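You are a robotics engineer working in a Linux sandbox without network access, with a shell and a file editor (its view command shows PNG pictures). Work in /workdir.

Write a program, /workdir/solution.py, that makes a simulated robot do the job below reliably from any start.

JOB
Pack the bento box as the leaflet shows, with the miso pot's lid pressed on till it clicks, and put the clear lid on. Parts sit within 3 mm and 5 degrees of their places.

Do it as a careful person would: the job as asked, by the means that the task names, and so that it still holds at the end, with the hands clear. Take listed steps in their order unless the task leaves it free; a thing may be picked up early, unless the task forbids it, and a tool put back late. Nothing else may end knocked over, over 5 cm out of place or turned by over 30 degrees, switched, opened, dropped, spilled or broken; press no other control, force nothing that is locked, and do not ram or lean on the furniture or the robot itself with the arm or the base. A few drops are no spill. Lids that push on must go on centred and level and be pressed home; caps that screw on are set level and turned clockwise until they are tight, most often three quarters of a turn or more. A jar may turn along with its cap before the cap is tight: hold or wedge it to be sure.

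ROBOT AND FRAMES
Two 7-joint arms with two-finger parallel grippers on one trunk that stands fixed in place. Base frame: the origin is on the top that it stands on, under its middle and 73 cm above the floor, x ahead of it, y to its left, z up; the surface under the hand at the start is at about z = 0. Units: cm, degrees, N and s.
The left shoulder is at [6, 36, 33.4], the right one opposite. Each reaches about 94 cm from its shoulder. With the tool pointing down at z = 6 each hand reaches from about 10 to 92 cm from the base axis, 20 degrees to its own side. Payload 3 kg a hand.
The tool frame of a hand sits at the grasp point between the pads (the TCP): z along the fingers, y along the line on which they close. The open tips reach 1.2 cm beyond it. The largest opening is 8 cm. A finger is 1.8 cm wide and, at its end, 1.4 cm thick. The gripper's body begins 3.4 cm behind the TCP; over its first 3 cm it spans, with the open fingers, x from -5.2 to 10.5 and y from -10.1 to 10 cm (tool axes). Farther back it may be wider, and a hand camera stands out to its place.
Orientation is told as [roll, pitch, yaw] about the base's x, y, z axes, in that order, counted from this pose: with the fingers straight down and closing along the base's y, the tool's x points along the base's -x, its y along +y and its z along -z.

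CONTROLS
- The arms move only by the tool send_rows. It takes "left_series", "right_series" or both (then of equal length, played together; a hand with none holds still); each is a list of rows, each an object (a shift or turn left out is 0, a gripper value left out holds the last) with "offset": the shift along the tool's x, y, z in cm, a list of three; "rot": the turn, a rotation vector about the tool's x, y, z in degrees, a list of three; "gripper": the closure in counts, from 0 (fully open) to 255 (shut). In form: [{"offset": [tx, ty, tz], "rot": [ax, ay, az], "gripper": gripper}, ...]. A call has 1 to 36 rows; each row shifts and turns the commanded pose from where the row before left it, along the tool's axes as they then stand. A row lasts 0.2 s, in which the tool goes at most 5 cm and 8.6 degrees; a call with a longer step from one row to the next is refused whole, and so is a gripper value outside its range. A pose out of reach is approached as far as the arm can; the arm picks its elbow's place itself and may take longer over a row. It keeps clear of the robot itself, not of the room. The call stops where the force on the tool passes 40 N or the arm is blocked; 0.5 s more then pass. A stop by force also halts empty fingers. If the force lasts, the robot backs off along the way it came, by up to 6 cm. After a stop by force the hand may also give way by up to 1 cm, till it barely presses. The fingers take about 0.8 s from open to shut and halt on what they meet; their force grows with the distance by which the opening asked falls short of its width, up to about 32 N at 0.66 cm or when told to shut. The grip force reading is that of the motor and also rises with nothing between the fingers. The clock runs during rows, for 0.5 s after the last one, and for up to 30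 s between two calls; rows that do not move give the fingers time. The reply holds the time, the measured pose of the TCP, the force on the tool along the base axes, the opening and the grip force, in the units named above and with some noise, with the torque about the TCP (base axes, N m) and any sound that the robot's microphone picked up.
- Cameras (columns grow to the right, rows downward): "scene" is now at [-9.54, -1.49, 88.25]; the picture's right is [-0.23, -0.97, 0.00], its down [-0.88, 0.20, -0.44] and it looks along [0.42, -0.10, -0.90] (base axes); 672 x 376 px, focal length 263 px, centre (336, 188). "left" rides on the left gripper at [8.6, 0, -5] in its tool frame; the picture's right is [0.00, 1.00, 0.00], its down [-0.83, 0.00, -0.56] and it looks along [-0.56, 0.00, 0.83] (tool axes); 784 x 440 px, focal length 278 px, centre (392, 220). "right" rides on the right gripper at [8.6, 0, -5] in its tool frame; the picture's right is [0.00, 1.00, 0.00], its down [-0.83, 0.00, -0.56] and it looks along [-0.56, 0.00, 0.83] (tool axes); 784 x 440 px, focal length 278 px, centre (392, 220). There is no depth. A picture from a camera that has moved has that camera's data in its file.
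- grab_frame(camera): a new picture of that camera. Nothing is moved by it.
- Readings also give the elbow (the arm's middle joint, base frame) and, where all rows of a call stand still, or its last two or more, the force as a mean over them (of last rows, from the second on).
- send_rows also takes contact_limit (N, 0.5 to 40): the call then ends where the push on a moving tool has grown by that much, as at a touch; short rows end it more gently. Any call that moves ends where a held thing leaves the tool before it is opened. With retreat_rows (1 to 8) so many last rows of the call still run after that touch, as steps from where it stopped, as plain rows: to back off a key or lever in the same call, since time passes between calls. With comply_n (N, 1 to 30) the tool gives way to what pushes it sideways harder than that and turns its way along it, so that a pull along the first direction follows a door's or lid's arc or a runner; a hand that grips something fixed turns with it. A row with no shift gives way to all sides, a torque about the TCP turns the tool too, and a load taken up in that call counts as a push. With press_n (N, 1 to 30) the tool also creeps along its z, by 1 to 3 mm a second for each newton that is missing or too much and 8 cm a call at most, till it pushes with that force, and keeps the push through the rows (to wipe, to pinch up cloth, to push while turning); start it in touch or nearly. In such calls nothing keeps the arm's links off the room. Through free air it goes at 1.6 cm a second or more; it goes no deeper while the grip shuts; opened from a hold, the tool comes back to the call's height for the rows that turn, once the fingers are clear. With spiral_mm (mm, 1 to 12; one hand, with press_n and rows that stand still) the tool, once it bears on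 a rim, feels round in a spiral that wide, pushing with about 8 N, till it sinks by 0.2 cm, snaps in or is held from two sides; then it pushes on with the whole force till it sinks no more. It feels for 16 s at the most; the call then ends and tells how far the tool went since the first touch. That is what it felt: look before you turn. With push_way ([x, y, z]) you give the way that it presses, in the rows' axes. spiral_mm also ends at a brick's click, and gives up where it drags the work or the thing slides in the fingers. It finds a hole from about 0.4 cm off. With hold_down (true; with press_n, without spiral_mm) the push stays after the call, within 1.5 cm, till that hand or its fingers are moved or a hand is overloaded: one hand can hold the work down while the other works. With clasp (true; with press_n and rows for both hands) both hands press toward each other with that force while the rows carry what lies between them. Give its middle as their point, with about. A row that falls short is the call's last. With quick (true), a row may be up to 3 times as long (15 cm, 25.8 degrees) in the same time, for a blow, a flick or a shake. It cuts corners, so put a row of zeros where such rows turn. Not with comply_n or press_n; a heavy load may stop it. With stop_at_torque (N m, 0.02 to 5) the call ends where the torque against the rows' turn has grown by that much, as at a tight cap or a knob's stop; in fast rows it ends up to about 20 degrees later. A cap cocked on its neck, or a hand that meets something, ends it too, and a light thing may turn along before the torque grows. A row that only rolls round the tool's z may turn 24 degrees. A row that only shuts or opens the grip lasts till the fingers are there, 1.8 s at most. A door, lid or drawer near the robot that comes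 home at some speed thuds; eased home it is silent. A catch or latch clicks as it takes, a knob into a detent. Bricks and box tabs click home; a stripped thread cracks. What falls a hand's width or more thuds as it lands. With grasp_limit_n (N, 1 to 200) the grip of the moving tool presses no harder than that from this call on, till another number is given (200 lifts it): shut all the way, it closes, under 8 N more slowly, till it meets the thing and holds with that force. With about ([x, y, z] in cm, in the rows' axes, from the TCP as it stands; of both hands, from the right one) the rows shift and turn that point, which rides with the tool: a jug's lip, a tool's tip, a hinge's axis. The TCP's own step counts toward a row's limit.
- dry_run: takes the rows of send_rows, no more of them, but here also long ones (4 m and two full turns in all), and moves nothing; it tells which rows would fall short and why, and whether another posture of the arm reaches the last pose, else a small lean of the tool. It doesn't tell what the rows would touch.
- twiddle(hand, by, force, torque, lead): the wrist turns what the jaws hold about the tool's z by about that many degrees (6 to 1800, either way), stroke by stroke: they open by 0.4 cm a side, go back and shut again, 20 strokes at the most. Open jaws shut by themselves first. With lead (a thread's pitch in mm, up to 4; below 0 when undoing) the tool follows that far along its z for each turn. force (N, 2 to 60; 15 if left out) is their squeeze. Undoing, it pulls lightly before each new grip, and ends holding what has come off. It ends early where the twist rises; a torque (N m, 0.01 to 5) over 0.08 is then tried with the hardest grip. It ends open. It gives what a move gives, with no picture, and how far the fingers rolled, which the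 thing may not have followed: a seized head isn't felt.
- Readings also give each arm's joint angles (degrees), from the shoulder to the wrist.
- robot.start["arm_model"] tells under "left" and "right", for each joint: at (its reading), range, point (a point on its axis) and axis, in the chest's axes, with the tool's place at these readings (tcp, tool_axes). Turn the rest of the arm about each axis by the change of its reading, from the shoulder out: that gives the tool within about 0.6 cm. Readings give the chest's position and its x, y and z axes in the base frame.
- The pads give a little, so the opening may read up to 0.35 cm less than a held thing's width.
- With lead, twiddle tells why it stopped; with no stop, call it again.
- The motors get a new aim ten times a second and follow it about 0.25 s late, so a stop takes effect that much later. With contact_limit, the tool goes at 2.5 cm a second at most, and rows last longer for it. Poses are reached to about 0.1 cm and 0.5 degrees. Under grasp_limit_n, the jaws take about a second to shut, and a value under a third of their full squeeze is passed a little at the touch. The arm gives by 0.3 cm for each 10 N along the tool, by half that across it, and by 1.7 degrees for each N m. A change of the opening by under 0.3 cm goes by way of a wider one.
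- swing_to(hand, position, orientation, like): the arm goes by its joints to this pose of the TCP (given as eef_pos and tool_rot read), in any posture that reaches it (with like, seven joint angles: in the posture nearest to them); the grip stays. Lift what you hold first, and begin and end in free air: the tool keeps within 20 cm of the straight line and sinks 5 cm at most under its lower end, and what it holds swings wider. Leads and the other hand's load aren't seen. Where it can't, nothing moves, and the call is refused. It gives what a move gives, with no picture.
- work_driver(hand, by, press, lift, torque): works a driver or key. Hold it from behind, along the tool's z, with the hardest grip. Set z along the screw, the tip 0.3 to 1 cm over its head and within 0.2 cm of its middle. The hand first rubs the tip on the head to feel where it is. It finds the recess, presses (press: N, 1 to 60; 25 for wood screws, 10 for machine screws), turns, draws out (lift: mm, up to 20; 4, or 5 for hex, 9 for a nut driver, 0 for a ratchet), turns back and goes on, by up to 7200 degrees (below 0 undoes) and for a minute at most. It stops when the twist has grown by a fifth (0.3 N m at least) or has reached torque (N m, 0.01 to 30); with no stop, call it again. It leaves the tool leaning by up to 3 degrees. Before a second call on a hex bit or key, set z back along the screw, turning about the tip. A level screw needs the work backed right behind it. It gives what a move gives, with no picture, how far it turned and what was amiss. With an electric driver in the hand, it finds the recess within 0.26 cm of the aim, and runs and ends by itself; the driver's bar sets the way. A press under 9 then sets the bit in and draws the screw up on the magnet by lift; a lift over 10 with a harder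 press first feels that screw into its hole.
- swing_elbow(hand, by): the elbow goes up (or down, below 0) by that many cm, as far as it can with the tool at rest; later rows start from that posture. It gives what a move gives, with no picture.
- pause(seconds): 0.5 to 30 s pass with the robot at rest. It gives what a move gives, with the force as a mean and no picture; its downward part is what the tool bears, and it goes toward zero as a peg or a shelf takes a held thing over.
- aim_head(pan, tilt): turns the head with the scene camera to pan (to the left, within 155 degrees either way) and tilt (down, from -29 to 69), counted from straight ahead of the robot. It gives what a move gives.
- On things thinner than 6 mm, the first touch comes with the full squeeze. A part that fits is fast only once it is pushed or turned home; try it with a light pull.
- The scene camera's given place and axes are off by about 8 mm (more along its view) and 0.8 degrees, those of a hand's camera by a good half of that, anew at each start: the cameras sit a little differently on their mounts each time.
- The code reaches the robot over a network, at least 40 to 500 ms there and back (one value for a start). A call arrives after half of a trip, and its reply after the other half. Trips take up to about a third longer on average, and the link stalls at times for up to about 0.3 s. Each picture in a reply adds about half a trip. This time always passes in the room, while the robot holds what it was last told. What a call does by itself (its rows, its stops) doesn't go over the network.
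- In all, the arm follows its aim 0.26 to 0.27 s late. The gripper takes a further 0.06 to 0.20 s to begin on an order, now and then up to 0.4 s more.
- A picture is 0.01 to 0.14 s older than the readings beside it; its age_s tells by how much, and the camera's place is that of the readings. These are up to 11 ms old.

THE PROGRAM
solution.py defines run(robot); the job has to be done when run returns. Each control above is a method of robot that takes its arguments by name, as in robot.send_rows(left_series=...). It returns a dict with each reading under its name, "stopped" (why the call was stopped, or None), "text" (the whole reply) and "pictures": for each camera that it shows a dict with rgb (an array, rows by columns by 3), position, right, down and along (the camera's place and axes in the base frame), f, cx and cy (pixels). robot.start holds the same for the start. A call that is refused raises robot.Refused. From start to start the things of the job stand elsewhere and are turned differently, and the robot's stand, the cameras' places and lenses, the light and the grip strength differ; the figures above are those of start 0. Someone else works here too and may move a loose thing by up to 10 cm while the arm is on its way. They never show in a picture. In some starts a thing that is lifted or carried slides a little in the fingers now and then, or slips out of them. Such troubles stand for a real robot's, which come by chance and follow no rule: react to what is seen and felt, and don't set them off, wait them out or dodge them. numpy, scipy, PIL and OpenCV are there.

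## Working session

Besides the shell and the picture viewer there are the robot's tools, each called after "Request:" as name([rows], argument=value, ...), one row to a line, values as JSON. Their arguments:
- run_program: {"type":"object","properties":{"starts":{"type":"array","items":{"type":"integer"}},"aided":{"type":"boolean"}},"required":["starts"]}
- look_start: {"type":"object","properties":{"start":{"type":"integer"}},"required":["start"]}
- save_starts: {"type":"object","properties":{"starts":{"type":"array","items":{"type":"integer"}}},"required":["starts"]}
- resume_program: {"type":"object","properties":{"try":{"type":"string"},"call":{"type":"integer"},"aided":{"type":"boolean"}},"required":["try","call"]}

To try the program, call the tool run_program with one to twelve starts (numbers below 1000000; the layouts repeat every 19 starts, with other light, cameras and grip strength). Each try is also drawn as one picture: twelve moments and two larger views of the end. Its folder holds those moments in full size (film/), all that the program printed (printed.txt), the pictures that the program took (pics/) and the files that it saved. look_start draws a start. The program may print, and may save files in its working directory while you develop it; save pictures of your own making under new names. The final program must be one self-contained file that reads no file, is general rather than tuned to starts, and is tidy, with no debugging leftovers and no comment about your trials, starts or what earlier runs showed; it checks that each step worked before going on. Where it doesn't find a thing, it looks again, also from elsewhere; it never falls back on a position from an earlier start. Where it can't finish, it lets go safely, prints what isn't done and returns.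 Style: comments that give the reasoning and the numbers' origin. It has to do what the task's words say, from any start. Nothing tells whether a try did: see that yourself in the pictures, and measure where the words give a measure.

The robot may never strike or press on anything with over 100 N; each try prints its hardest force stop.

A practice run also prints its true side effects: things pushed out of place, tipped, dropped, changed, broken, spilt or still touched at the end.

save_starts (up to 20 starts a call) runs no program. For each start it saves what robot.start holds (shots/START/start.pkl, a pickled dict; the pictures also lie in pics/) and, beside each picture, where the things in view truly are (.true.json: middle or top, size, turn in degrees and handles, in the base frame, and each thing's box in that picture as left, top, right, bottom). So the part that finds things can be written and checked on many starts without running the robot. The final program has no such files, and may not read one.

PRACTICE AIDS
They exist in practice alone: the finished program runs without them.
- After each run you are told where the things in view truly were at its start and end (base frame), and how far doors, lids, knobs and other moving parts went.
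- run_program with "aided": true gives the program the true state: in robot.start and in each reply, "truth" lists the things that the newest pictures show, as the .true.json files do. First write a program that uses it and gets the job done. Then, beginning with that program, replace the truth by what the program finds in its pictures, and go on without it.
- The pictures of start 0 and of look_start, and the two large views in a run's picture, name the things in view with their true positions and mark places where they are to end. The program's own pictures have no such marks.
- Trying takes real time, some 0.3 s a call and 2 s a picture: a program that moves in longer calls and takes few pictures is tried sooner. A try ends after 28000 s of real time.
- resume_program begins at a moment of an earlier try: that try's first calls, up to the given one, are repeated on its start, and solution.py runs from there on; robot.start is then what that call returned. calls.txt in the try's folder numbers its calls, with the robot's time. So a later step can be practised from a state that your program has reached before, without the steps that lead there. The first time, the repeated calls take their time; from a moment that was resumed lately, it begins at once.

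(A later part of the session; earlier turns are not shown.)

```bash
        for z in (4.6, 4.3, 4.0, 3.7, 3.4, 3.1):
            arm.move(raised(arm.aim, foot + z), step=0.2)
            text = DEV.extra(arm)
            arm.rest()
            note('   probe', z, arm.at[2] - foot, arm.force, arm.torque, text, DEV.extra(arm))  # DEV
            if arm.force[2] > 15:
                break
        note(DEV.mark(self, 'covered'))  # DEV
        arm.open_to(grip.opening)
        arm.move(raised(arm.aim, 14), step=2.0)

    def pack_one(self, part, place):
        waiting = [thing for thing in self.things if thing.part is part and thing.place is None]
        thing = min(waiting, key=lambda thing: apart(thing.pose, self.box))
        for _ in range(6):
            if not self.bring(thing, place):
                continue
            thing.place = place
            view = self.look_down_on(thing.pose, 22 if part.size[0] < 10 else 26)
            before = self.box
            if not self.see_box(view):
                note('   BOX NOT SEEN')  # DEV
            seen = self.see(view, thing, 0)
            note('RESULT', part.name, seen, relative(self.box, thing.pose) - place, 'true', DEV.result(part, thing.pose, place))  # DEV
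            self.arm.lift_elbow()
            return
        raise Trouble(f'the {part.name} could not be packed')

    def pack(self):
        self.survey()
        for part, place in LEAFLET:
            self.pack_one(part, np.array(place, float))
        for arm in self.arms.values():
            arm.park()


def run(robot):
    robot = DEV.wrap(robot)  # DEV
    try:
        Packer(robot).pack()
    except Trouble as trouble:
        print('Not done:', trouble)
E
sed -i 's/^from dataclasses import dataclass/from dataclasses import dataclass\nfrom itertools import product/' src/00_head.py
cat > src/25_dev.py <<'E'
import pickle,sys,traceback
np.set_printoptions(suppress=True,precision=2,linewidth=250)
NOTES=open('notes.txt','w',buffering=1)
def note(*a): print(*[('%.2f'%x if isinstance(x,float) else x) for x in a if x is not None],file=NOTES)
class Dev:
    def __init__(s): s.log=[];s.T=None;s.tag=None;s.calls=0;s.clock=0
    def wrap(s,robot):
        class R:
            Refused=robot.Refused;start=robot.start
            def __getattr__(_,n):
                def call(**k):
                    s.calls+=1;r=getattr(robot,n)(**k);s.clock=r.get('clock',s.clock)
                    if n=='grab_frame':
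                        s.T=r.get('truth');f=sys._getframe(1);P=f.f_locals['self'];a=P.arm
                        names=[x.name for x in traceback.extract_stack()[-6:-1] if x.name not in('look','look_from','look_down_on','<listcomp>','mark')]
                        s.log.append(dict(tag=s.tag or names[-1],side=a.side,truth=s.T or [],at=a.at,opening=a.opening,mount=P.mounts.get(a.side),box=P.box,call=s.calls,colour=P.colours.get(a.side),things=[(t.part.name,t.pose.copy()) for t in P.things]));s.tag=None
                        pickle.dump(s.log,open('log.pkl','wb'));note('   [pic %d call %d t %.0f %s]'%(len(s.log)-1,s.calls,s.clock,s.log[-1]['tag']))
                    elif 'heard' in r.get('text','') or 'sound' in r.get('text','') or r.get('stopped'): note('   <%d>'%s.calls,s.extra(r))
                    return r
                return call
        return R()
    def extra(s,a):
        t=a['text'] if isinstance(a,dict) else a.text
        return ' | '.join(l[:110].replace('; the commanded pose is now the measured one','') for l in t.split('\n') if not l.startswith(('left','right','chest','head','clock','truth')))
    def true(s,part,near):
        c=[t for t in s.T or [] if t['name']==part.name]
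        if not c: return None,None
        t=min(c,key=lambda t:apart(t['centre'],near));return np.array([*t['centre'][:2],t['foot_top_z'][0],t['yaw']],float),t
    def error(s,part,pose):
        p,t=s.true(part,pose)
        if p is None: return None
        e=pose-p;e[3]=wrap(e[3],part.period) if part.period else 0
        return 'err %s'%e+(' tilt %d'%t['tilt'] if t['tilt']>1 else '')
    def slide(s,arm,part,held):
        p,t=s.true(part,arm.at)
        if p is None: return None
        e=relative(arm.at[:4],p)-held;e[3]=wrap(e[3],part.period) if part.period else 0
        return 'slide %s tilt %d'%(e,t['tilt'])
    def result(s,part,pose,place):
        p,t=s.true(part,pose);b,_=s.true(BOX,pose)
        if p is None or b is None: return None
        b[3]=-90+wrap(b[3]+90,180);e=relative(b,p)-place;e[3]=wrap(e[3],part.period) if part.period else 0
        return '%s tilt %d top %.1f'%(e,t['tilt'],t['foot_top_z'][1])
    def mark(s,P,tag): s.tag=tag;P.look()
DEV=Dev()


E
cat > build.sh <<'E'
#!/bin/bash
cd /workdir
if [ "$1" = final ]; then cat src/00_head.py src/10_arm.py src/20_vision.py src/30_job.py | grep -v '# DEV$' > solution.py
else cat src/00_head.py src/10_arm.py src/20_vision.py src/25_dev.py src/30_job.py $1 > solution.py; fi
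(cd /tmp && python3 -c "import runpy;runpy.run_path('/workdir/solution.py')"); python3 -m pyflakes solution.py 2>/dev/null | head
E
chmod +x build.sh; ./build.sh; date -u
```

```text
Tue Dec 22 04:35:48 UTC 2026
```

Request:
run_program(starts=[1,15], aided=true)

```text
start 1: the program ran to its end; ended at 687 s after 410 calls; force stops 2, the hardest at 47 N; side effects: none; picture: runs/015_start1/film.png
truly, at the start (base frame, cm): bento box middle [28.5, -3.8, 2.4], turned -86.0 degrees; long divider middle [48.8, -35.5, 2.9], turned -87.0 degrees; short divider middle [45.2, -35.7, 2.9], turned -87.0 degrees; rice roll middle [33.4, 29.7, 2.3], turned -88.0 degrees; rice roll middle [33.7, 23.2, 2.3], turned -88.0 degrees; rice roll middle [33.9, 16.7, 2.3], turned -88.0 degrees; omelette slice middle [25.5, 22.9, 2.0], turned -88.0 degrees; omelette slice middle [25.7, 16.4, 2.0], turned -88.0 degrees; sushi roll middle [18.2, 22.6, 2.1], turned -88.0 degrees; sushi roll middle [18.4, 16.1, 2.1], turned -88.0 degrees; cherry tomato middle [17.9, 29.3, 2.1], turned -88.0 degrees; meatball middle [25.2, 29.6, 2.2], turned -88.0 degrees; green side cup middle [46.0, 10.1, 1.0], turned -107.0 degrees; orange side cup middle [47.3, 0.0, 1.0], turned -81.0 degrees; miso pot middle [46.9, -9.5, 1.3], turned -103.0 degrees; bento lid middle [27.6, -35.9, 1.7], turned -97.0 degrees
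truly, at the end (base frame, cm): bento box middle [31.1, -23.8, 2.4], turned -86.0 degrees; long divider middle [29.7, -24.0, 2.4], turned -78.0 degrees; short divider middle [30.2, -23.9, 4.6], turned -155.0 degrees; rice roll middle [34.5, -19.7, 2.0], turned -69.0 degrees; rice roll middle [34.7, -16.2, 2.0], turned -86.0 degrees; rice roll middle [34.3, -13.2, 2.0], turned -86.0 degrees; omelette slice middle [23.6, -20.4, 2.9], turned -83.0 degrees; omelette slice middle [22.5, 6.1, 1.2], turned -42.0 degrees; sushi roll middle [26.4, -18.3, 2.1], turned 77.0 degrees; sushi roll middle [24.8, -23.4, 2.1], turned -153.0 degrees; cherry tomato middle [35.8, -26.7, 2.2], turned -82.0 degrees; meatball middle [36.0, -31.9, 2.3], turned -111.0 degrees; green side cup middle [35.6, -26.6, 1.5], turned -103.0 degrees; orange side cup middle [36.1, -32.3, 1.5], turned -167.0 degrees; bento lid middle [29.1, -48.9, 1.7], turned -86.0 degrees; pot lid middle [27.4, -33.9, 3.1], turned 20.0 degrees
Not done: the bento lid is out of reach

start 15: the program ran to its end; ended at 145 s after 72 calls; force stops 0; side effects: none; picture: runs/015_start15/film.png
truly, at the start (base frame, cm): bento box middle [31.4, -0.4, 2.4], turned -92.0 degrees; long divider middle [49.6, -38.5, 2.9], turned -84.0 degrees; short divider middle [46.0, -38.8, 2.9], turned -84.0 degrees; rice roll middle [42.3, 32.0, 2.3], turned -89.0 degrees; rice roll middle [42.4, 25.5, 2.3], turned -89.0 degrees; rice roll middle [42.5, 19.0, 2.3], turned -89.0 degrees; omelette slice middle [34.2, 25.4, 2.0], turned -89.0 degrees; omelette slice middle [34.3, 18.9, 2.0], turned -89.0 degrees; sushi roll middle [26.9, 25.3, 2.1], turned -89.0 degrees; sushi roll middle [27.0, 18.8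, 2.1], turned -89.0 degrees; cherry tomato middle [26.8, 32.0, 2.1], turned -89.0 degrees; meatball middle [34.1, 32.1, 2.2], turned -89.0 degrees; green side cup middle [47.6, 7.7, 1.0], turned -76.0 degrees; orange side cup middle [47.3, -2.2, 1.0], turned -61.0 degrees; miso pot middle [48.0, -10.7, 1.3], turned -86.0 degrees; bento lid middle [30.0, -37.1, 1.7], turned -88.0 degrees
truly, at the end (base frame, cm): bento box middle [31.4, -0.4, 2.4], turned -92.0 degrees; long divider middle [49.6, -38.5, 2.9], turned -84.0 degrees; short divider middle [46.0, -38.8, 2.9], turned -84.0 degrees; rice roll middle [42.3, 32.0, 2.3], turned -89.0 degrees; rice roll middle [42.4, 25.5, 2.3], turned -89.0 degrees; rice roll middle [42.5, 19.0, 2.3], turned -89.0 degrees; omelette slice middle [34.2, 25.4, 2.0], turned -89.0 degrees; omelette slice middle [34.3, 18.9, 2.0], turned -89.0 degrees; sushi roll middle [26.9, 25.3, 2.1], turned -89.0 degrees; sushi roll middle [27.0, 18.8, 2.1], turned -89.0 degrees; cherry tomato middle [26.8, 32.0, 2.1], turned -89.0 degrees; meatball middle [34.1, 32.1, 2.2], turned -89.0 degrees; green side cup middle [47.6, 7.7, 1.0], turned -76.0 degrees; orange side cup middle [47.3, -2.2, 1.0], turned -61.0 degrees; miso pot middle [48.0, -10.7, 1.3], turned -86.0 degrees; bento lid middle [30.0, -37.1, 1.7], turned -88.0 degrees
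Not done: the box does not keep still enough to set the camera by
```

```bash
cd /workdir && wc -l src/*.py && cat src/00_head.py src/10_arm.py
```

```text
  116 src/00_head.py
  228 src/10_arm.py
   27 src/20_truth.py
  383 src/20_vision.py
   47 src/25_dev.py
  574 src/30_job.py
 1375 total
"""Packs the bento box as its leaflet shows. Units: cm, degrees, N."""
from collections import namedtuple
from dataclasses import dataclass
from itertools import product

import cv2
import numpy as np
from scipy.ndimage import minimum_filter1d
from scipy.optimize import least_squares
from scipy.spatial.transform import Rotation

# A thing's pose is [x, y, height of its foot, yaw]; a tool's pose is
# [x, y, z, yaw, pitch], the pitch being a lean about the line on which it closes.


@dataclass(frozen=True)
class Part:
    name: str
    size: tuple          # along its own x, y and z; the fingers close along y
    period: int          # turn after which it is the same again; 0 for a round thing
    bite: float = 0.0    # how far the finger tips go down past its top
    force: float = 8.0   # squeeze: food is soft, the cups are thin
    drop: float = 0.0    # height from which it is let go in the box


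@dataclass(eq=False)
class Thing:
    part: Part
    pose: np.ndarray
    place: np.ndarray = None   # in the box's frame, once it has been packed


# The fingers flare out 1.7 cm above their tips and would wedge against the box's
# wall, so the long pieces are held by their top 0.8 cm and let go a little above
# the floor. A ball is let go with the tips still above its cup's rim.
BOX = Part('bento box', (24.4, 18.4, 4.8), 180)
LONG_DIVIDER = Part('long divider', (23.4, 0.4, 3.8), 180, 1.7, 200)
SHORT_DIVIDER = Part('short divider', (17.4, 0.4, 3.8), 180, 1.7, 200)
RICE = Part('rice roll', (3.0, 5.0, 3.0), 180, 0.9, 8, 0.15)
OMELETTE = Part('omelette slice', (3.2, 4.8, 2.4), 180, 0.75, 8, 0.35)
GREEN_CUP = Part('green side cup', (4.75, 4.75, 2.1), 0, 0.6, 5, 0.4)
ORANGE_CUP = Part('orange side cup', (4.75, 4.75, 2.1), 0, 0.6, 5, 0.4)
MEATBALL = Part('meatball', (3.1, 3.1, 2.8), 0, 1.65, 6, 0.7)
TOMATO = Part('cherry tomato', (2.9, 2.9, 2.6), 0, 1.55, 6, 0.8)
SUSHI = Part('sushi roll', (3.1, 3.1, 2.6), 360, 1.6, 6, 0.05)
POT = Part('miso pot', (2.8, 2.8, 2.6), 0, 1.6, 8, 0.05)
POT_LID = Part('pot lid', (3.1, 3.1, 1.1), 0, 0.8, 15)
CLEAR_LID = Part('bento lid', (25.4, 19.4, 3.3), 180, 1.3, 200)

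FLOOR = 0.5        # the box's floor above the table
RIM = 4.8          # and its rim
RACK = 1.0         # the dividers' foot in their rack
BOARD = 0.8        # the chopping board's top above the table
CUP_FLOOR = 0.4    # a cup's floor above its foot

# The leaflet's steps in their order, each with its place as measured on the
# leaflet's plan: from the box's middle to the right, away from the reader, up, turn.
LEAFLET = [
    (LONG_DIVIDER, (0, 0, FLOOR, 0)),
    (SHORT_DIVIDER, (0, 0, FLOOR, 90)),
    (RICE, (-9.6, 4.5, FLOOR, 0)),
    (RICE, (-6.0, 4.5, FLOOR, 0)),
    (RICE, (-2.4, 4.5, FLOOR, 0)),
    (OMELETTE, (-8.3, -4.5, FLOOR, 0)),
    (OMELETTE, (-3.7, -4.5, FLOOR, 0)),
    (ORANGE_CUP, (8.7, 4.5, FLOOR, 0)),
    (GREEN_CUP, (3.3, 4.5, FLOOR, 0)),
    (MEATBALL, (8.7, 4.5, FLOOR + CUP_FLOOR, 0)),
    (TOMATO, (3.3, 4.5, FLOOR + CUP_FLOOR, 0)),
    (SUSHI, (2.4, -4.5, FLOOR, 0)),
    (SUSHI, (6.0, -4.5, FLOOR, 0)),
    (POT, (9.6, -4.5, FLOOR, 0)),
    (POT_LID, (9.6, -4.5, FLOOR + 1.8, 0)),
    (CLEAR_LID, (0, 0, 3.9, 0)),
]


class Trouble(Exception):
    """A step that could not be done."""


def wrap(angle, period=360):
    return (angle + period / 2) % period - period / 2


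def heading(yaw):
    return np.array([np.cos(np.radians(yaw)), np.sin(np.radians(yaw))])


def bearing(vector):
    return np.degrees(np.arctan2(vector[1], vector[0]))


def apart(a, b):
    """Distance between two places, seen from above."""
    return float(np.hypot(a[0] - b[0], a[1] - b[1]))


def placed(pose, points):
    """Points of a thing's own frame, in the base frame."""
    c, s = heading(pose[3])
    return np.asarray(points, float) @ np.array([[c, s, 0], [-s, c, 0], [0, 0, 1]]) + pose[:3]


def compose(pose, inner):
    """The pose of what sits at `inner` in the frame of a thing at `pose`."""
    return np.append(placed(pose, inner[:3]), pose[3] + inner[3])


def relative(pose, other):
    """The pose `other` in the frame of a thing at `pose`."""
    c, s = heading(pose[3])
    x, y, z = other[:3] - pose[:3]
    return np.array([c * x + s * y, c * y - s * x, z, other[3] - pose[3]])


# ------------------------------------------------------------------ the arms

SHOULDERS = {'left': np.array([6.0, 36.0, 33.4]), 'right': np.array([6.0, -36.0, 33.4])}
CAMERA_MOUNT = np.array([8.6, 0.0, -5.0])
CAMERA_DOWN = 34     # the pitch at which a hand's camera looks straight down
TIP = 1.2            # the finger tips beyond the TCP
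TRAVEL = 8.5         # TCP height at which the finger tips clear the box's rim by 2.5 cm


def tool_axes(yaw, pitch, roll=0.0):
    turn = Rotation.from_euler('xyz', [roll, pitch, yaw], degrees=True)
    return turn.as_matrix() @ np.diag([-1.0, 1.0, -1.0])


def tool_for_camera(x, y, z, yaw, pitch):
    """The tool's pose that puts its camera at x, y, z."""
    return np.r_[np.array([x, y, z]) - tool_axes(yaw, pitch) @ CAMERA_MOUNT, yaw, pitch]


def raised(tool, z):
    return np.r_[tool[:2], z, tool[3:]]


def hand_blocks(opening):
    """The hand as blocks (lowest and highest corner) in the tool's frame, for y >= 0.

    The first three are the body, the electronics and the camera; the others make
    a finger, which is 1.4 thick and from 1.9 above its tip flares by 0.7 for each cm.
    """
    blocks = [[[-2.7, -1, -12], [2.7, 10.1, -3.4]],
              [[-5.7, -1, -12], [-2.7, 3.5, -5.2]],
              [[2.7, -1, -12], [11.0, 2.4, -5.7]]]
    for flare in (0, 0.15, 0.3, 0.45, 0.6, 0.75, 0.9, 1.2):
        lowest = TIP - (1.85 + flare / 0.7 if flare else 0)
        blocks.append([[-0.9, opening / 2, -3.4], [0.9, opening / 2 + 1.38 + flare, lowest]])
    return np.array(blocks)


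class Arm:
    """One arm. Rows are steps from the commanded pose, so that pose is tracked here."""

    def __init__(self, robot, side):
        self.robot, self.side = robot, side
        self.sign = 1 if side == 'right' else -1
        self.shoulder = SHOULDERS[side]
        self.other_shoulder = SHOULDERS['left' if side == 'right' else 'right']
        self.aim = np.zeros(5)
        self._read(robot.start)
        self._adopt()

    def _read(self, reply):
        def reading(name):
            return reply[f'{self.side}_{name}']
        roll, pitch, yaw = reading('tool_rot')
        self.at = np.r_[reading('eef_pos'), self.aim[3] + wrap(yaw - self.aim[3]), pitch]
        self.axes = tool_axes(yaw, pitch, roll)
        self.opening = reading('opening')
        self.joints = reading('joint angles')
        self.force = np.array(reply.get(f'{self.side}_mean force', reading('wrist_force')))
        self.torque = np.array(reading('torque'))
        self.text = reply.get('text', '')

    def _adopt(self):
        """After a stop, or a pose out of reach, the robot goes on from where it is."""
        self.aim, self.aim_axes = self.at.copy(), self.axes.copy()

    def _rows(self, way, step, turn):
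        """Rows through the poses of `way`, each with the pose that it ends at."""
        rows, last, axes = [], self.aim, self.aim_axes
        for goal in way:
            start = last
            count = max(np.linalg.norm(goal[:3] - start[:3]) / step,
                        np.linalg.norm(goal[3:] - start[3:]) / turn, 1)
            for pose in np.linspace(start, goal, int(np.ceil(count)) + 1)[1:]:
                new_axes = tool_axes(*pose[3:])
                rot = Rotation.from_matrix(axes.T @ new_axes).as_rotvec(degrees=True)
                row = {'offset': (axes.T @ (pose[:3] - last[:3])).tolist(), 'rot': rot.tolist()}
                rows.append((row, pose))
                last, axes = pose, new_axes
        return rows

    def _send(self, rows, **options):
        reply = self.robot.send_rows(**{f'{self.side}_series': rows}, **options)
        self._read(reply)
        return reply['stopped']

    def move(self, *way, step=4.0, opening=None, **options):
        """Goes through the poses in straight lines. Tells whether it got to the last."""
        rows = self._rows([np.asarray(pose, float) for pose in way], step, turn=7.0)
        if opening is not None:
            rows[0][0]['gripper'] = self._counts(opening)
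        for first in range(0, len(rows), 36):
            batch = rows[first:first + 36]
            self.aim = batch[-1][1]
            self.aim_axes = tool_axes(*self.aim[3:])
            stopped = self._send([row for row, _ in batch], **options)
            if (stopped or np.linalg.norm(self.at[:3] - self.aim[:3]) > 0.6
                    or np.abs(self.at[3:] - self.aim[3:]).max() > 3):
                self._adopt()
                return False
        return True

    def feel_to(self, goal, limit=3.0, step=0.5):
        """Goes slowly to `goal`, unless it touches something with `limit` first.

        The step is reckoned from where the tool is read to be, not from its aim.
        """
        return self.move(self.aim + goal - self.at, step=step, contact_limit=limit)

    def trim(self, goal, limit=3.0, within=0.06):
        """Poses are reached to about 1 mm; what is read to be left of that is taken out."""
        for _ in range(3):
            error = goal - self.at
            if np.hypot(*error[:2]) < within and abs(error[2]) < 0.1 and abs(error[3]) < 4 * within:
                break
            if not self.feel_to(goal, limit):
                return False
        return True

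    @staticmethod
    def _counts(opening):
        return int(round(255 * (1 - min(max(opening, 0), 8) / 8)))

    def open_to(self, opening):
        if self._send([{'gripper': self._counts(opening)}]):
            self._adopt()

    def shut(self, force):
        if self._send([{'gripper': 255}], grasp_limit_n=force):
            self._adopt()

    def rest(self, seconds=0.5):
        self._read(self.robot.pause(seconds=seconds))

    def azimuth(self, place):
        return bearing(place[:2] - self.shoulder[:2])

    def yaw_for(self, place, yaw):
        """`yaw` plus the whole turns that the last joint needs (its range: -209 to 119)."""
        middle = self.azimuth(place) + self.sign * 45
        return middle + wrap(yaw - middle)

    def ease(self, tool):
        """How far (cm) a pose lies within what the arm reaches with its elbow up.

        From the arm's model: the wrist is 20.7 behind the TCP and 8.8 to the side
        of the tool's axis, and can be from 21.1 to 71.9 away from the shoulder.
        """
        along = tool_axes(*tool[3:])[:, 2]
        flange = tool[:3] - 20.7 * along - self.shoulder
        outward = np.append(flange[:2], 0)
        outward -= (outward @ along) * along
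        wrist = np.linalg.norm(flange - 8.8 * outward / np.linalg.norm(outward))
        twist = tool[3] - self.azimuth(tool) - self.sign * 45
        return min(wrist - 21.3, 70.5 - wrist, (150 - abs(twist)) / 10)

    def can_follow(self, *way):
        """Asks the robot whether all of this way is in reach and clear of itself."""
        rows = [row for row, _ in self._rows(way, step=25.0, turn=60.0)]
        return 'fall short' not in self.robot.dry_run(**{f'{self.side}_series': rows})['text']

    def route(self, start, goal, height=TRAVEL):
        """A way from one pose to another: up, across and down.

        It bends round the arm's own shoulder, which the tool can't come near, and
        near the other arm's base it goes straight in and out, without turning.
        """
        height = max(height, min(start[2], goal[2]))
        ends = []
        for pose in (start, goal):
            above = raised(pose, max(height, pose[2]))
            away = above[:2] - self.other_shoulder[:2]
            gap = np.linalg.norm(away)
            clear = above.copy()
            clear[:2] += away / gap * max(23.0 - gap, 0)
            ends.append((above, clear))
        (rise, leave), (arrive, come) = ends
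        count = int(apart(leave, come) / 12) + 2
        across = np.linspace(leave, come, count)
        radii = np.linspace(apart(leave, self.shoulder), apart(come, self.shoulder), count)
        angles = np.linspace(self.azimuth(leave), self.azimuth(come), count)
        across[:, :2] = self.shoulder[:2] + (radii * heading(angles)).T
        way, last = [], start
        for pose in [rise, *across, arrive, goal]:
            if np.abs(pose - last).max() > 0.02:
                way.append(pose)
                last = pose
        return way or [goal]

    def travel(self, goal, **options):
        return self.move(*self.route(self.aim, np.asarray(goal, float)), **options)

    def lift_elbow(self):
        """Near its shoulder the arm lets its elbow sink outward, where it could meet a wall.

        This brings it back into the upright plane through shoulder and hand; the two
        links are 32.66 and 39.28 long. The hand has to be empty.
        """
        if abs(self.joints[2]) < 40:
            return
        self.move(raised(self.aim, max(self.aim[2], 16)))
        radius = max(apart(self.aim, self.shoulder), 36)
        azimuth = self.azimuth(self.aim)
        pose = np.r_[self.shoulder[:2] + radius * heading(azimuth), 22, self.aim[3], 0]
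        out, up = radius - 8.8, pose[2] - 12.7
        span = min(np.hypot(out, up), 70)
        elbow = 206.8 - np.degrees(np.arccos((32.66**2 + 39.28**2 - span**2) / (2 * 32.66 * 39.28)))
        upper = bearing([up, out]) - 14.6 - np.degrees(
            np.arccos((32.66**2 + span**2 - 39.28**2) / (2 * 32.66 * span)))
        like = [self.sign * azimuth, upper, 0, elbow, 0, 180 - upper - elbow,
                self.sign * (azimuth - pose[3])]
        try:
            self._read(self.robot.swing_to(hand=self.side, position=pose[:3].tolist(),
                                           orientation=[0, 0, float(wrap(pose[3]))],
                                           like=[float(angle) for angle in like]))
        except self.robot.Refused:
            return
        self.aim, self.aim_axes = pose, tool_axes(*pose[3:])
        if np.abs(self.at - pose).max() > 1:
            self._adopt()

    def park(self):
        """Waits high above its own side of the table, out of the other arm's way."""
        spot = np.array([46, -37, 44, 0, 0] if self.side == 'right' else [42, 46, 42, 0, 0], float)
        if np.abs(self.aim - spot).max() > 1:
            self.move(raised(self.aim, max(self.aim[2] + 4, 16)), spot)
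```

```bash
cd /workdir && cat src/20_vision.py
```

```text
# ------------------------------------------------------------------ seeing

# Pictures are balanced so that the lit table has this colour, which makes rice white.
TABLE_COLOUR = np.array([0.89, 1.0, 0.95], np.float32)

# Colours as soft ranges (from none, to full, to full, to none) of hue, saturation, value.
ANY = (-999, -998, 998, 999)
PAINTS = {
    'dark': (ANY, ANY, (-2, -1, 0.32, 0.50)),
    'pitch': (ANY, ANY, (-2, -1, 0.13, 0.22)),
    'nori': (ANY, (-2, -1, 0.22, 0.31), (-2, -1, 0.38, 0.55)),
    'grey': (ANY, (-2, -1, 0.045, 0.08), (0.36, 0.52, 9, 10)),
    'blush': ((-55, -35, 45, 70), (-2, -1, 0.14, 0.22), (0.36, 0.52, 9, 10)),
    'red': ((-28, -14, 9, 16), (0.26, 0.42, 2, 3), (0.06, 0.14, 9, 10)),
    'scarlet': ((0, 4, 14, 20), (0.45, 0.60, 2, 3), (0.10, 0.22, 9, 10)),
    'brown': ((4, 11, 27, 33), (0.16, 0.28, 0.68, 0.80), (0.04, 0.10, 0.80, 1.0)),
    'orange': ((15, 21, 33, 38), (0.42, 0.62, 2, 3), (0.10, 0.22, 9, 10)),
    'yellow': ((30, 36, 52, 62), (0.26, 0.40, 2, 3), (0.15, 0.30, 9, 10)),
    'green': ((60, 78, 125, 140), (0.20, 0.34, 2, 3), (0.05, 0.12, 9, 10)),
    'blue': ((200, 208, 232, 245), (0.46, 0.58, 2, 3), (0.10, 0.20, 9, 10)),
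    'board': ((192, 200, 214, 222), (0.22, 0.30, 0.44, 0.52), (0.20, 0.32, 9, 10)),
    'table': ((70, 95, 165, 185), (0.04, 0.07, 0.16, 0.22), (0.35, 0.48, 9, 10)),
}
# White things turn pinkish in the light that the box's red floor throws back.
MIXTURES = {'white': ('grey', 'blush'), 'black': ('nori', 'pitch'), 'rice': ('white', 'black')}


class View:
    """A hand camera's picture with its place in the room."""

    def __init__(self, picture, mount, opening):
        self.raw = cv2.GaussianBlur(picture['rgb'].astype(np.float32), (0, 0), 0.7) + 1
        self.focal = picture['f']
        self.middle = np.array([picture['cx'], picture['cy']]) - 0.5   # as pixel indices
        self.given = (np.array(picture['position'], float),
                      np.array([picture[k] for k in ('right', 'down', 'along')], float))
        self.opening = opening
        self.rgb, self.hsv, self.paints = None, None, {}
        self.remount(mount)
        self.mask_fingers()

    def remount(self, mount):
        """`mount`: the camera's shift and turn from where it is said to be, in its own axes."""
        position, axes = self.given
        self.position = position + mount[:3] @ axes
        self.axes = Rotation.from_rotvec(mount[3:], degrees=True).as_matrix().T @ axes

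    def balance(self, table):
        self.rgb = self.raw * (TABLE_COLOUR / np.float32(table))
        self.hsv = cv2.cvtColor(self.rgb, cv2.COLOR_RGB2HSV)
        self.hsv[..., 0] = (self.hsv[..., 0] + 60) % 360 - 60

    def project(self, points):
        seen = (points - self.position) @ self.axes.T
        pixels = self.middle + self.focal * seen[..., :2] / np.maximum(seen[..., 2:], 0.5)
        return np.clip(pixels, -9000, 9000)

    def mask_fingers(self):
        """Sets `clear`, which is 1 where the fingers don't hide the room."""
        lean = np.radians(CAMERA_DOWN)
        in_tool = np.array([[0, 1, 0], [-np.cos(lean), 0, -np.sin(lean)],
                            [-np.sin(lean), 0, np.cos(lean)]])
        tool = self.given[1].T @ in_tool
        tcp = self.given[0] - tool @ CAMERA_MOUNT
        clear = np.ones(self.raw.shape[:2], np.float32)
        # Each finger as two convex pieces, given by their sections (inner y, outer y, z).
        for piece in (((0, 1.4, TIP), (0, 1.4, -0.6)), ((0, 1.4, -0.6), (1.5, 4.0, -4.5))):
            for side in (-1, 1):
                corners = np.array([[x, side * (self.opening / 2 + y), z] for *ys, z in piece
                                    for y in ys for x in (-1.0, 1.0)])
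                hull = cv2.convexHull(self.project(corners @ tool.T + tcp).astype(np.int32))
                cv2.fillConvexPoly(clear, hull, 0)
        self.clear = cv2.erode(clear, np.ones((7, 7)), borderValue=0)

    def paint(self, name):
        """How much each pixel is of this colour, from 0 to 1."""
        if name not in self.paints:
            if name in MIXTURES:
                share = np.minimum(sum(self.paint(part) for part in MIXTURES[name]), 1)
            else:
                share = 1
                for k, (a, b, c, d) in enumerate(PAINTS[name]):
                    value = self.hsv[..., k]
                    share = share * np.clip(np.minimum((value - a) / (b - a), (d - value) / (d - c)), 0, 1)
            self.paints[name] = share
        return self.paints[name]

    @staticmethod
    def sample(image, pixels):
        pixels = pixels.astype(np.float32)
        return cv2.remap(image, pixels[..., 0], pixels[..., 1], cv2.INTER_LINEAR)

    def from_above(self, image, xs, ys, z):
        """The picture as a map of the level z; rows follow x and columns y."""
        grid = np.stack(np.meshgrid(xs, ys, [z], indexing='ij'), -1)[:, :, 0]
        return self.sample(image, self.project(grid))


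def ring(a, b, z, corner=None):
    """Points round a rectangle with rounded corners (a circle if none is given), at height z."""
    corner = a / 2 if corner is None else corner
    directions = heading(np.arange(3.75, 360, 7.5)).T
    points = np.sign(directions) * [a / 2 - corner, b / 2 - corner] + corner * directions
    return np.c_[points, np.full(len(points), z)]


def turned(*profile):
    """Points on a round body, from (diameter, height) pairs."""
    return np.vstack([ring(width, width, z) for width, z in profile])


def ball(width, height):
    angles = np.radians(np.arange(-84, 90, 12))
    return turned(*zip(width * np.cos(angles), height / 2 * (1 + np.sin(angles))))


def slab(a, b, corner, low, high):
    return np.vstack([ring(a, b, low, corner), ring(a, b, high, corner)])


def loaf(*profile):
    """Points on a rice roll, from the (width, y) of its rounded square sections."""
    sections = [ring(width, width, y, 0.75) for width, y in profile]
    return np.vstack(sections)[:, [0, 2, 1]] + [0, 0, 1.5]


def rounded(a, b, corner, low, high):
    """The band from `low` to `high` outside (below 0: inside) a rounded rectangle's edge."""
    def inside(x, y):
        dx, dy = np.abs(x) - a / 2 + corner, np.abs(y) - b / 2 + corner
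        beyond = np.hypot(np.maximum(dx, 0), np.maximum(dy, 0)) + np.minimum(np.maximum(dx, dy), 0) - corner
        return (beyond >= low) & (beyond <= high)
    return inside


def disc(low, high):
    return rounded(0, 0, 0, low, high)


def blob(paint, z, a, b=None, corner=None):
    """The patches of a thing of one colour that stands free."""
    shape = (a, b or a, corner or a / 2)
    return [(paint, 1, z, rounded(*shape, -9, -0.15)), (paint, -0.8, z, rounded(*shape, 0.5, 1.1))]


def divider_look(length):
    return Look([('red', 1, 3.4, rounded(length, 0.5, 0, -9, 0)),
                 ('red', -0.5, 3.4, lambda x, y: (abs(abs(x) - length / 2 - 1.5) < 1) & (abs(y) < 0.4)),
                 ('red', -0.5, 3.4, lambda x, y: (abs(x) < length / 2) & (abs(abs(y) - 1.8) < 0.3))],
                [('red', slab(length, 0.4, 0.01, 0, 3.8))])


# How each thing looks, as measured in close pictures. `patches` (colour, weight, height,
# region seen from above) find it roughly; `bodies` (colour, points of a convex body)
# give the outlines that are then fitted to the picture's edges.
Look = namedtuple('Look', 'patches bodies')
LOOKS = {
    BOX: Look([('dark', 0.8, 4.8, rounded(24.4, 18.4, 0.8, -0.7, -0.1)),
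               ('dark', -0.7, 4.0, rounded(24.4, 18.4, 0.8, 0.8, 1.6)),
               ('red', 0.4, 0.5, rounded(24.4, 18.4, 0.8, -9, -2))],
              [('dark', np.vstack([ring(23.8, 17.8, 0, 0.8), ring(24.42, 18.42, 4.55, 0.8),
                                   ring(24.3, 18.3, 4.68, 0.8)]))]),
    CLEAR_LID: Look([('dark', 0.7, 1.0, rounded(25.4, 19.4, 0, -0.45, 0)),
                     ('dark', 0.4, 3.0, rounded(6, 1.2, 0, -9, -0.1)),
                     ('dark', -0.7, 1.0, rounded(25.4, 19.4, 0, -2.4, -1.4)),
                     ('dark', -0.4, 1.0, rounded(25.4, 19.4, 0, 0.8, 1.4))],
                    [('dark', slab(25.35, 19.33, 0.01, 0, 1.27))]),
    LONG_DIVIDER: divider_look(23.4),
    SHORT_DIVIDER: divider_look(17.4),
    RICE: Look([('black', 0.5, 2.4, rounded(2.4, 1.7, 0, -9, 0)),
                ('white', 0.5, 2.4, lambda x, y: (abs(x) < 1.1) & (abs(y - 1.7) < 0.5)),
                ('white', 0.5, 2.4, lambda x, y: (abs(x) < 1.1) & (abs(y + 1.7) < 0.5)),
                ('white', -0.5, 2.4, rounded(2.4, 1.7, 0, -9, 0)),
                ('rice', -0.4, 1.8, lambda x, y: (abs(x) < 1.5) & (abs(abs(y) - 3.3) < 0.4))],
               [('rice', loaf((2.1, -2.36), (2.82, -2.06), (2.82, 2.06), (2.1, 2.36))),
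                ('black', loaf((2.88, -0.98), (2.88, 0.98)))]),
    OMELETTE: Look(blob('yellow', 1.5, 3.2, 4.8, 1.2), [('yellow', slab(3.11, 4.7, 1.17, 0.04, 2.32))]),
    SUSHI: Look([('white', 1.1, 2.6, disc(0.7, 1.3)), ('white', -0.9, 2.6, disc(1.7, 2.1)),
                 ('white', -0.2, 2.6, disc(0, 0.4)), ('brown', -0.6, 2.6, disc(0.6, 1.0))],
                [('white', turned((2.92, 2.53))), ('rice', turned((3.03, 0.04), (3.03, 2.5)))]),
    POT: Look([('brown', 0.6, 2.6, disc(0, 0.9)), ('white', 0.5, 2.6, disc(1.1, 1.4)),
               ('brown', -0.8, 2.6, disc(1.3, 1.8))],
              [('brown', turned((2.0, 2.58)))]),
    POT_LID: Look(blob('blue', 0.7, 3.1), [('blue', turned((3.06, 0), (3.06, 1.0)))]),
    GREEN_CUP: Look(blob('green', 1.5, 4.5), [('green', turned((3.9, 0), (4.7, 2.0)))]),
    ORANGE_CUP: Look(blob('orange', 1.5, 4.5), [('orange', turned((3.9, 0), (4.7, 2.0)))]),
    TOMATO: Look(blob('scarlet', 1.3, 2.9), [('scarlet', ball(2.82, 2.55))]),
    MEATBALL: Look(blob('brown', 1.4, 2.9), [('brown', ball(2.95, 2.7))]),
}


def likeness(view, part, pose):
    """How well the colours at a pose agree with the part's patches: about 1 at best."""
    reach = max(part.size[:2]) / 2 + 2.6
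    x, y = np.mgrid[-reach:reach:0.17, -reach:reach:0.17]
    score = 0.0
    for paint, weight, z, inside in LOOKS[part].patches:
        within = inside(x, y)
        pixels = view.project(placed(pose, np.c_[x[within], y[within], np.full(within.sum(), z)]))
        seen = view.sample(view.clear, pixels[None])
        score += weight * (view.sample(view.paint(paint), pixels[None]) * seen).sum() / max(seen.sum(), 0.3 * seen.size)
    return score


def matches(view, part, middle, radius, foot):
    """Rough poses of `part` within `radius` of a place, the likeliest first."""
    large = part.size[0] > 10
    cell = 0.3 if large else 0.2
    half = int((np.hypot(*part.size[:2]) / 2 + 2.2) / cell)
    steps = np.arange(-int(radius / cell) - half, int(radius / cell) + half + 1) * cell
    dx, dy = np.mgrid[-half:half + 1, -half:half + 1] * cell
    patches = LOOKS[part].patches
    maps = [view.from_above(view.paint(paint) * view.clear, middle[0] + steps, middle[1] + steps, foot + z)
            for paint, _, z, _ in patches]
    best = np.full((len(steps), len(steps)), -9.0, np.float32)
    best_yaw = np.zeros_like(best)
    for yaw in np.arange(-180, 0, 3 if large else 10) if part.period == 180 else [-90]:
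        c, s = heading(yaw)
        score = 0
        for image, (_, weight, _, inside) in zip(maps, patches):
            kernel = inside(c * dx + s * dy, c * dy - s * dx).astype(np.float32)
            score = score + cv2.filter2D(image, -1, kernel * (weight / max(kernel.sum(), 1)))
        best_yaw[score > best] = yaw
        best = np.maximum(best, score)
    best[np.hypot(*np.meshgrid(steps, steps)) > radius] = -9
    found = []
    while len(found) < 8 and best.max() > 0.3:
        i, j = np.unravel_index(best.argmax(), best.shape)
        found.append(np.array([middle[0] + steps[i], middle[1] + steps[j], foot, best_yaw[i, j]]))
        cv2.circle(best, (int(j), int(i)), int(2.2 / cell), -9, -1)
    return found


def posed(pose, points):
    """Like `placed`; a fifth number in the pose is a tilt about the thing's own y axis."""
    if len(pose) > 4:
        points = Rotation.from_euler('y', pose[4], degrees=True).apply(points)
    return placed(pose, points)


def outline(view, pose, body):
    """Points of a convex body along its outline, 3 pixels apart, with outward normals."""
    pixels = view.project(posed(pose, body))
    order = cv2.convexHull(pixels.astype(np.float32), returnPoints=False)[:, 0]
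    order = np.append(order, order[0])
    sides = np.diff(pixels[order], axis=0)
    lengths = np.hypot(*sides.T) + 1e-9
    run = np.append(0, np.cumsum(lengths))
    stops = np.linspace(0, run[-1], int(np.clip(run[-1] / 3, 24, 500)), endpoint=False)
    k = np.searchsorted(run, stops, side='right') - 1
    share = ((stops - run[k]) / lengths[k])[:, None]
    points = body[order[k]] * (1 - share) + body[order[k + 1]] * share
    return points, (sides[k] / lengths[k, None])[:, ::-1] * [1, -1]


# For each visible point of an outline: the point, the outline's normal and the picture's
# edge that was found along it. `count` includes the visible points that found none.
Edges = namedtuple('Edges', 'view points normals pixels count')


def find_edges(view, pose, bodies, reach):
    """Looks up to `reach` cm to both sides of the outlines for where their colour ends."""
    parts, count = [], 0
    for paint, body in bodies:
        points, normals = outline(view, pose, body)
        pixels = view.project(posed(pose, points))
        span = np.clip(reach * view.focal / np.linalg.norm(view.position - pose[:3]), 2.5, 30)
        offsets = np.arange(-np.ceil(span) - 2.5, np.ceil(span) + 2.6, 0.5)
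        lines = pixels[:, None] + normals[:, None] * offsets[:, None]
        colours, share = view.sample(view.rgb, lines), view.sample(view.paint(paint), lines)
        visible = view.sample(view.clear, lines[:, len(offsets) // 2 - 4:][:, :9]).min(1) > 0.5
        if paint == 'dark':
            # Black lacquer has dashes of light along its edges, and its walls mirror the
            # table: take the darkest of neighbouring lines, and the upper edges alone.
            colours = minimum_filter1d(colours, 7, axis=0, mode='wrap')
            share = -minimum_filter1d(-share, 7, axis=0, mode='wrap')
            visible &= points[:, 2] > 0.9 * body[:, 2].max()
        step = np.linalg.norm(colours[:, 2:] - colours[:, :-2], axis=2)[:, 3:-3]
        strength = step * np.clip(share[:, :-8] - share[:, 8:], 0, 1)
        offsets = offsets[4:-4]
        k = (strength * np.exp(-0.5 * (offsets / span) ** 2))[:, 1:-1].argmax(1) + 1
        rows = np.arange(len(k))
        good = (strength[rows, k] > 0.012) & (share[rows, k] - share[rows, k + 8] > 0.3)
        # The edge is the middle of the steepest stretch next to that place.
        near = np.abs(np.arange(len(offsets)) - k[:, None]) <= 3
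        weights = np.maximum(step * near - 0.6 * (step * near).max(1, keepdims=True), 0) + 1e-12
        shift = weights @ offsets / weights.sum(1)
        keep = good & visible
        parts.append((points[keep], normals[keep], (pixels + normals * shift[:, None])[keep]))
        count += visible.sum()
    return Edges(view, *map(np.vstack, zip(*parts)), count)


def misfit(edges, pose):
    """Pixels by which the outline at this pose misses each edge."""
    return ((edges.view.project(posed(pose, edges.points)) - edges.pixels) * edges.normals).sum(1)


def fit(views, bodies, pose, free=(0, 1, 3), reach=0.6):
    """Moves the `free` numbers of a pose till the outlines lie on the pictures' edges.

    Gives the pose and the share of the visible outline that an edge then supports.
    """
    pose, free = np.array(pose, float), list(free)
    for reach in (reach, reach * 0.6, min(reach * 0.35, 0.2), 0.15):
        found = [find_edges(view, pose, bodies, reach) for view in views]
        if sum(len(edges.points) for edges in found) < 10:
            return pose, 0.0

        def residuals(change):
            moved = pose.copy()
            moved[free] += change
            # The small pull keeps in place what the visible edges leave open.
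            return np.concatenate([misfit(edges, moved) for edges in found] + [0.2 * change])
        pose[free] += least_squares(residuals, np.zeros(len(free)), loss='cauchy',
                                    f_scale=0.5 + 3 * (reach - 0.15), max_nfev=12).x
    close = sum((np.abs(misfit(edges, pose)) < 1.5).sum() for edges in found)
    return pose, close / max(sum(edges.count for edges in found), 1)


def filling_turn(view, pose):
    """A sushi roll's yaw: the way from its green filling to its orange one. None if unseen."""
    steps = np.arange(-0.9, 0.91, 0.05)
    offsets = np.stack(np.meshgrid(steps, steps, indexing='ij'), -1)
    colour = view.from_above(view.rgb, pose[0] + steps, pose[1] + steps, pose[2] + 2.57)
    warmth = (colour[..., 0] - colour[..., 1]) / (colour.max() + 1e-6)
    middles = []
    for side in (-warmth, warmth):
        weight = np.maximum(side - side.max() / 2, 0)
        if not side.max() > 0.06:
            return None
        middles.append(np.tensordot(weight, offsets) / weight.sum())
    return bearing(middles[1] - middles[0])


def table_colour(view, known=None):
    """The lit table's colour in this picture: the commonest tint on the work area.

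    Once a camera's tint is known, only the brightness is measured again.
    """
    colours = view.from_above(view.raw * view.clear[..., None],
                              np.arange(8, 56, 0.5), np.arange(-48, 48, 0.5), 0).reshape(-1, 3)
    colours = colours[colours.min(1) > 25]
    tints = np.log(colours[:, [0, 2]] / colours[:, [1]])
    if known is None:
        counts, reds, blues = np.histogram2d(*tints.T, bins=60, range=[[-0.6, 0.6]] * 2)
        i, j = np.unravel_index(cv2.GaussianBlur(counts, (0, 0), 1).argmax(), counts.shape)
        tint = np.array([reds[i], blues[j]]) + 0.01
    else:
        tint = np.log(known[[0, 2]] / known[1])
    table = colours[np.hypot(*(tints - tint).T) < 0.04]
    if len(table) < 100:
        return known
    lit = np.median(table[table[:, 1] >= np.median(table[:, 1])], axis=0)
    return lit if known is None else known * lit[1] / known[1]


def calibrate(views, box):
    """The camera's true mount, from pictures of the box taken with the hand turned.

    Gives the mount, the box's pose and how well the worst picture agrees with both.
    """
    bodies, mount = LOOKS[BOX].bodies, np.zeros(6)
    poses = [fit([view], bodies, box, free=(0, 1, 2, 3), reach=1.5)[0] for view in views]
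    for reach in (0.2, 0.2, 0.15):
        found = [find_edges(view, pose, bodies, reach) for view, pose in zip(views, poses)]

        def residuals(x):
            for view in views:
                view.remount(x[:6])
            return np.concatenate([misfit(edges, np.array([x[6], x[7], 0, x[8]])) for edges in found]
                                  + [0.5 * x[:6]])
        x = np.r_[mount, box[[0, 1, 3]]]
        for scale in (4, 0.5):
            x = least_squares(residuals, x, loss='cauchy', f_scale=scale, max_nfev=25).x
        residuals(x)
        mount, box = x[:6], np.array([x[6], x[7], 0, x[8]])
        poses = [box] * len(views)
    for view in views:
        view.mask_fingers()
    return mount, box, min((np.abs(misfit(e, box)) < 1.5).sum() / max(e.count, 1) for e in found)
```

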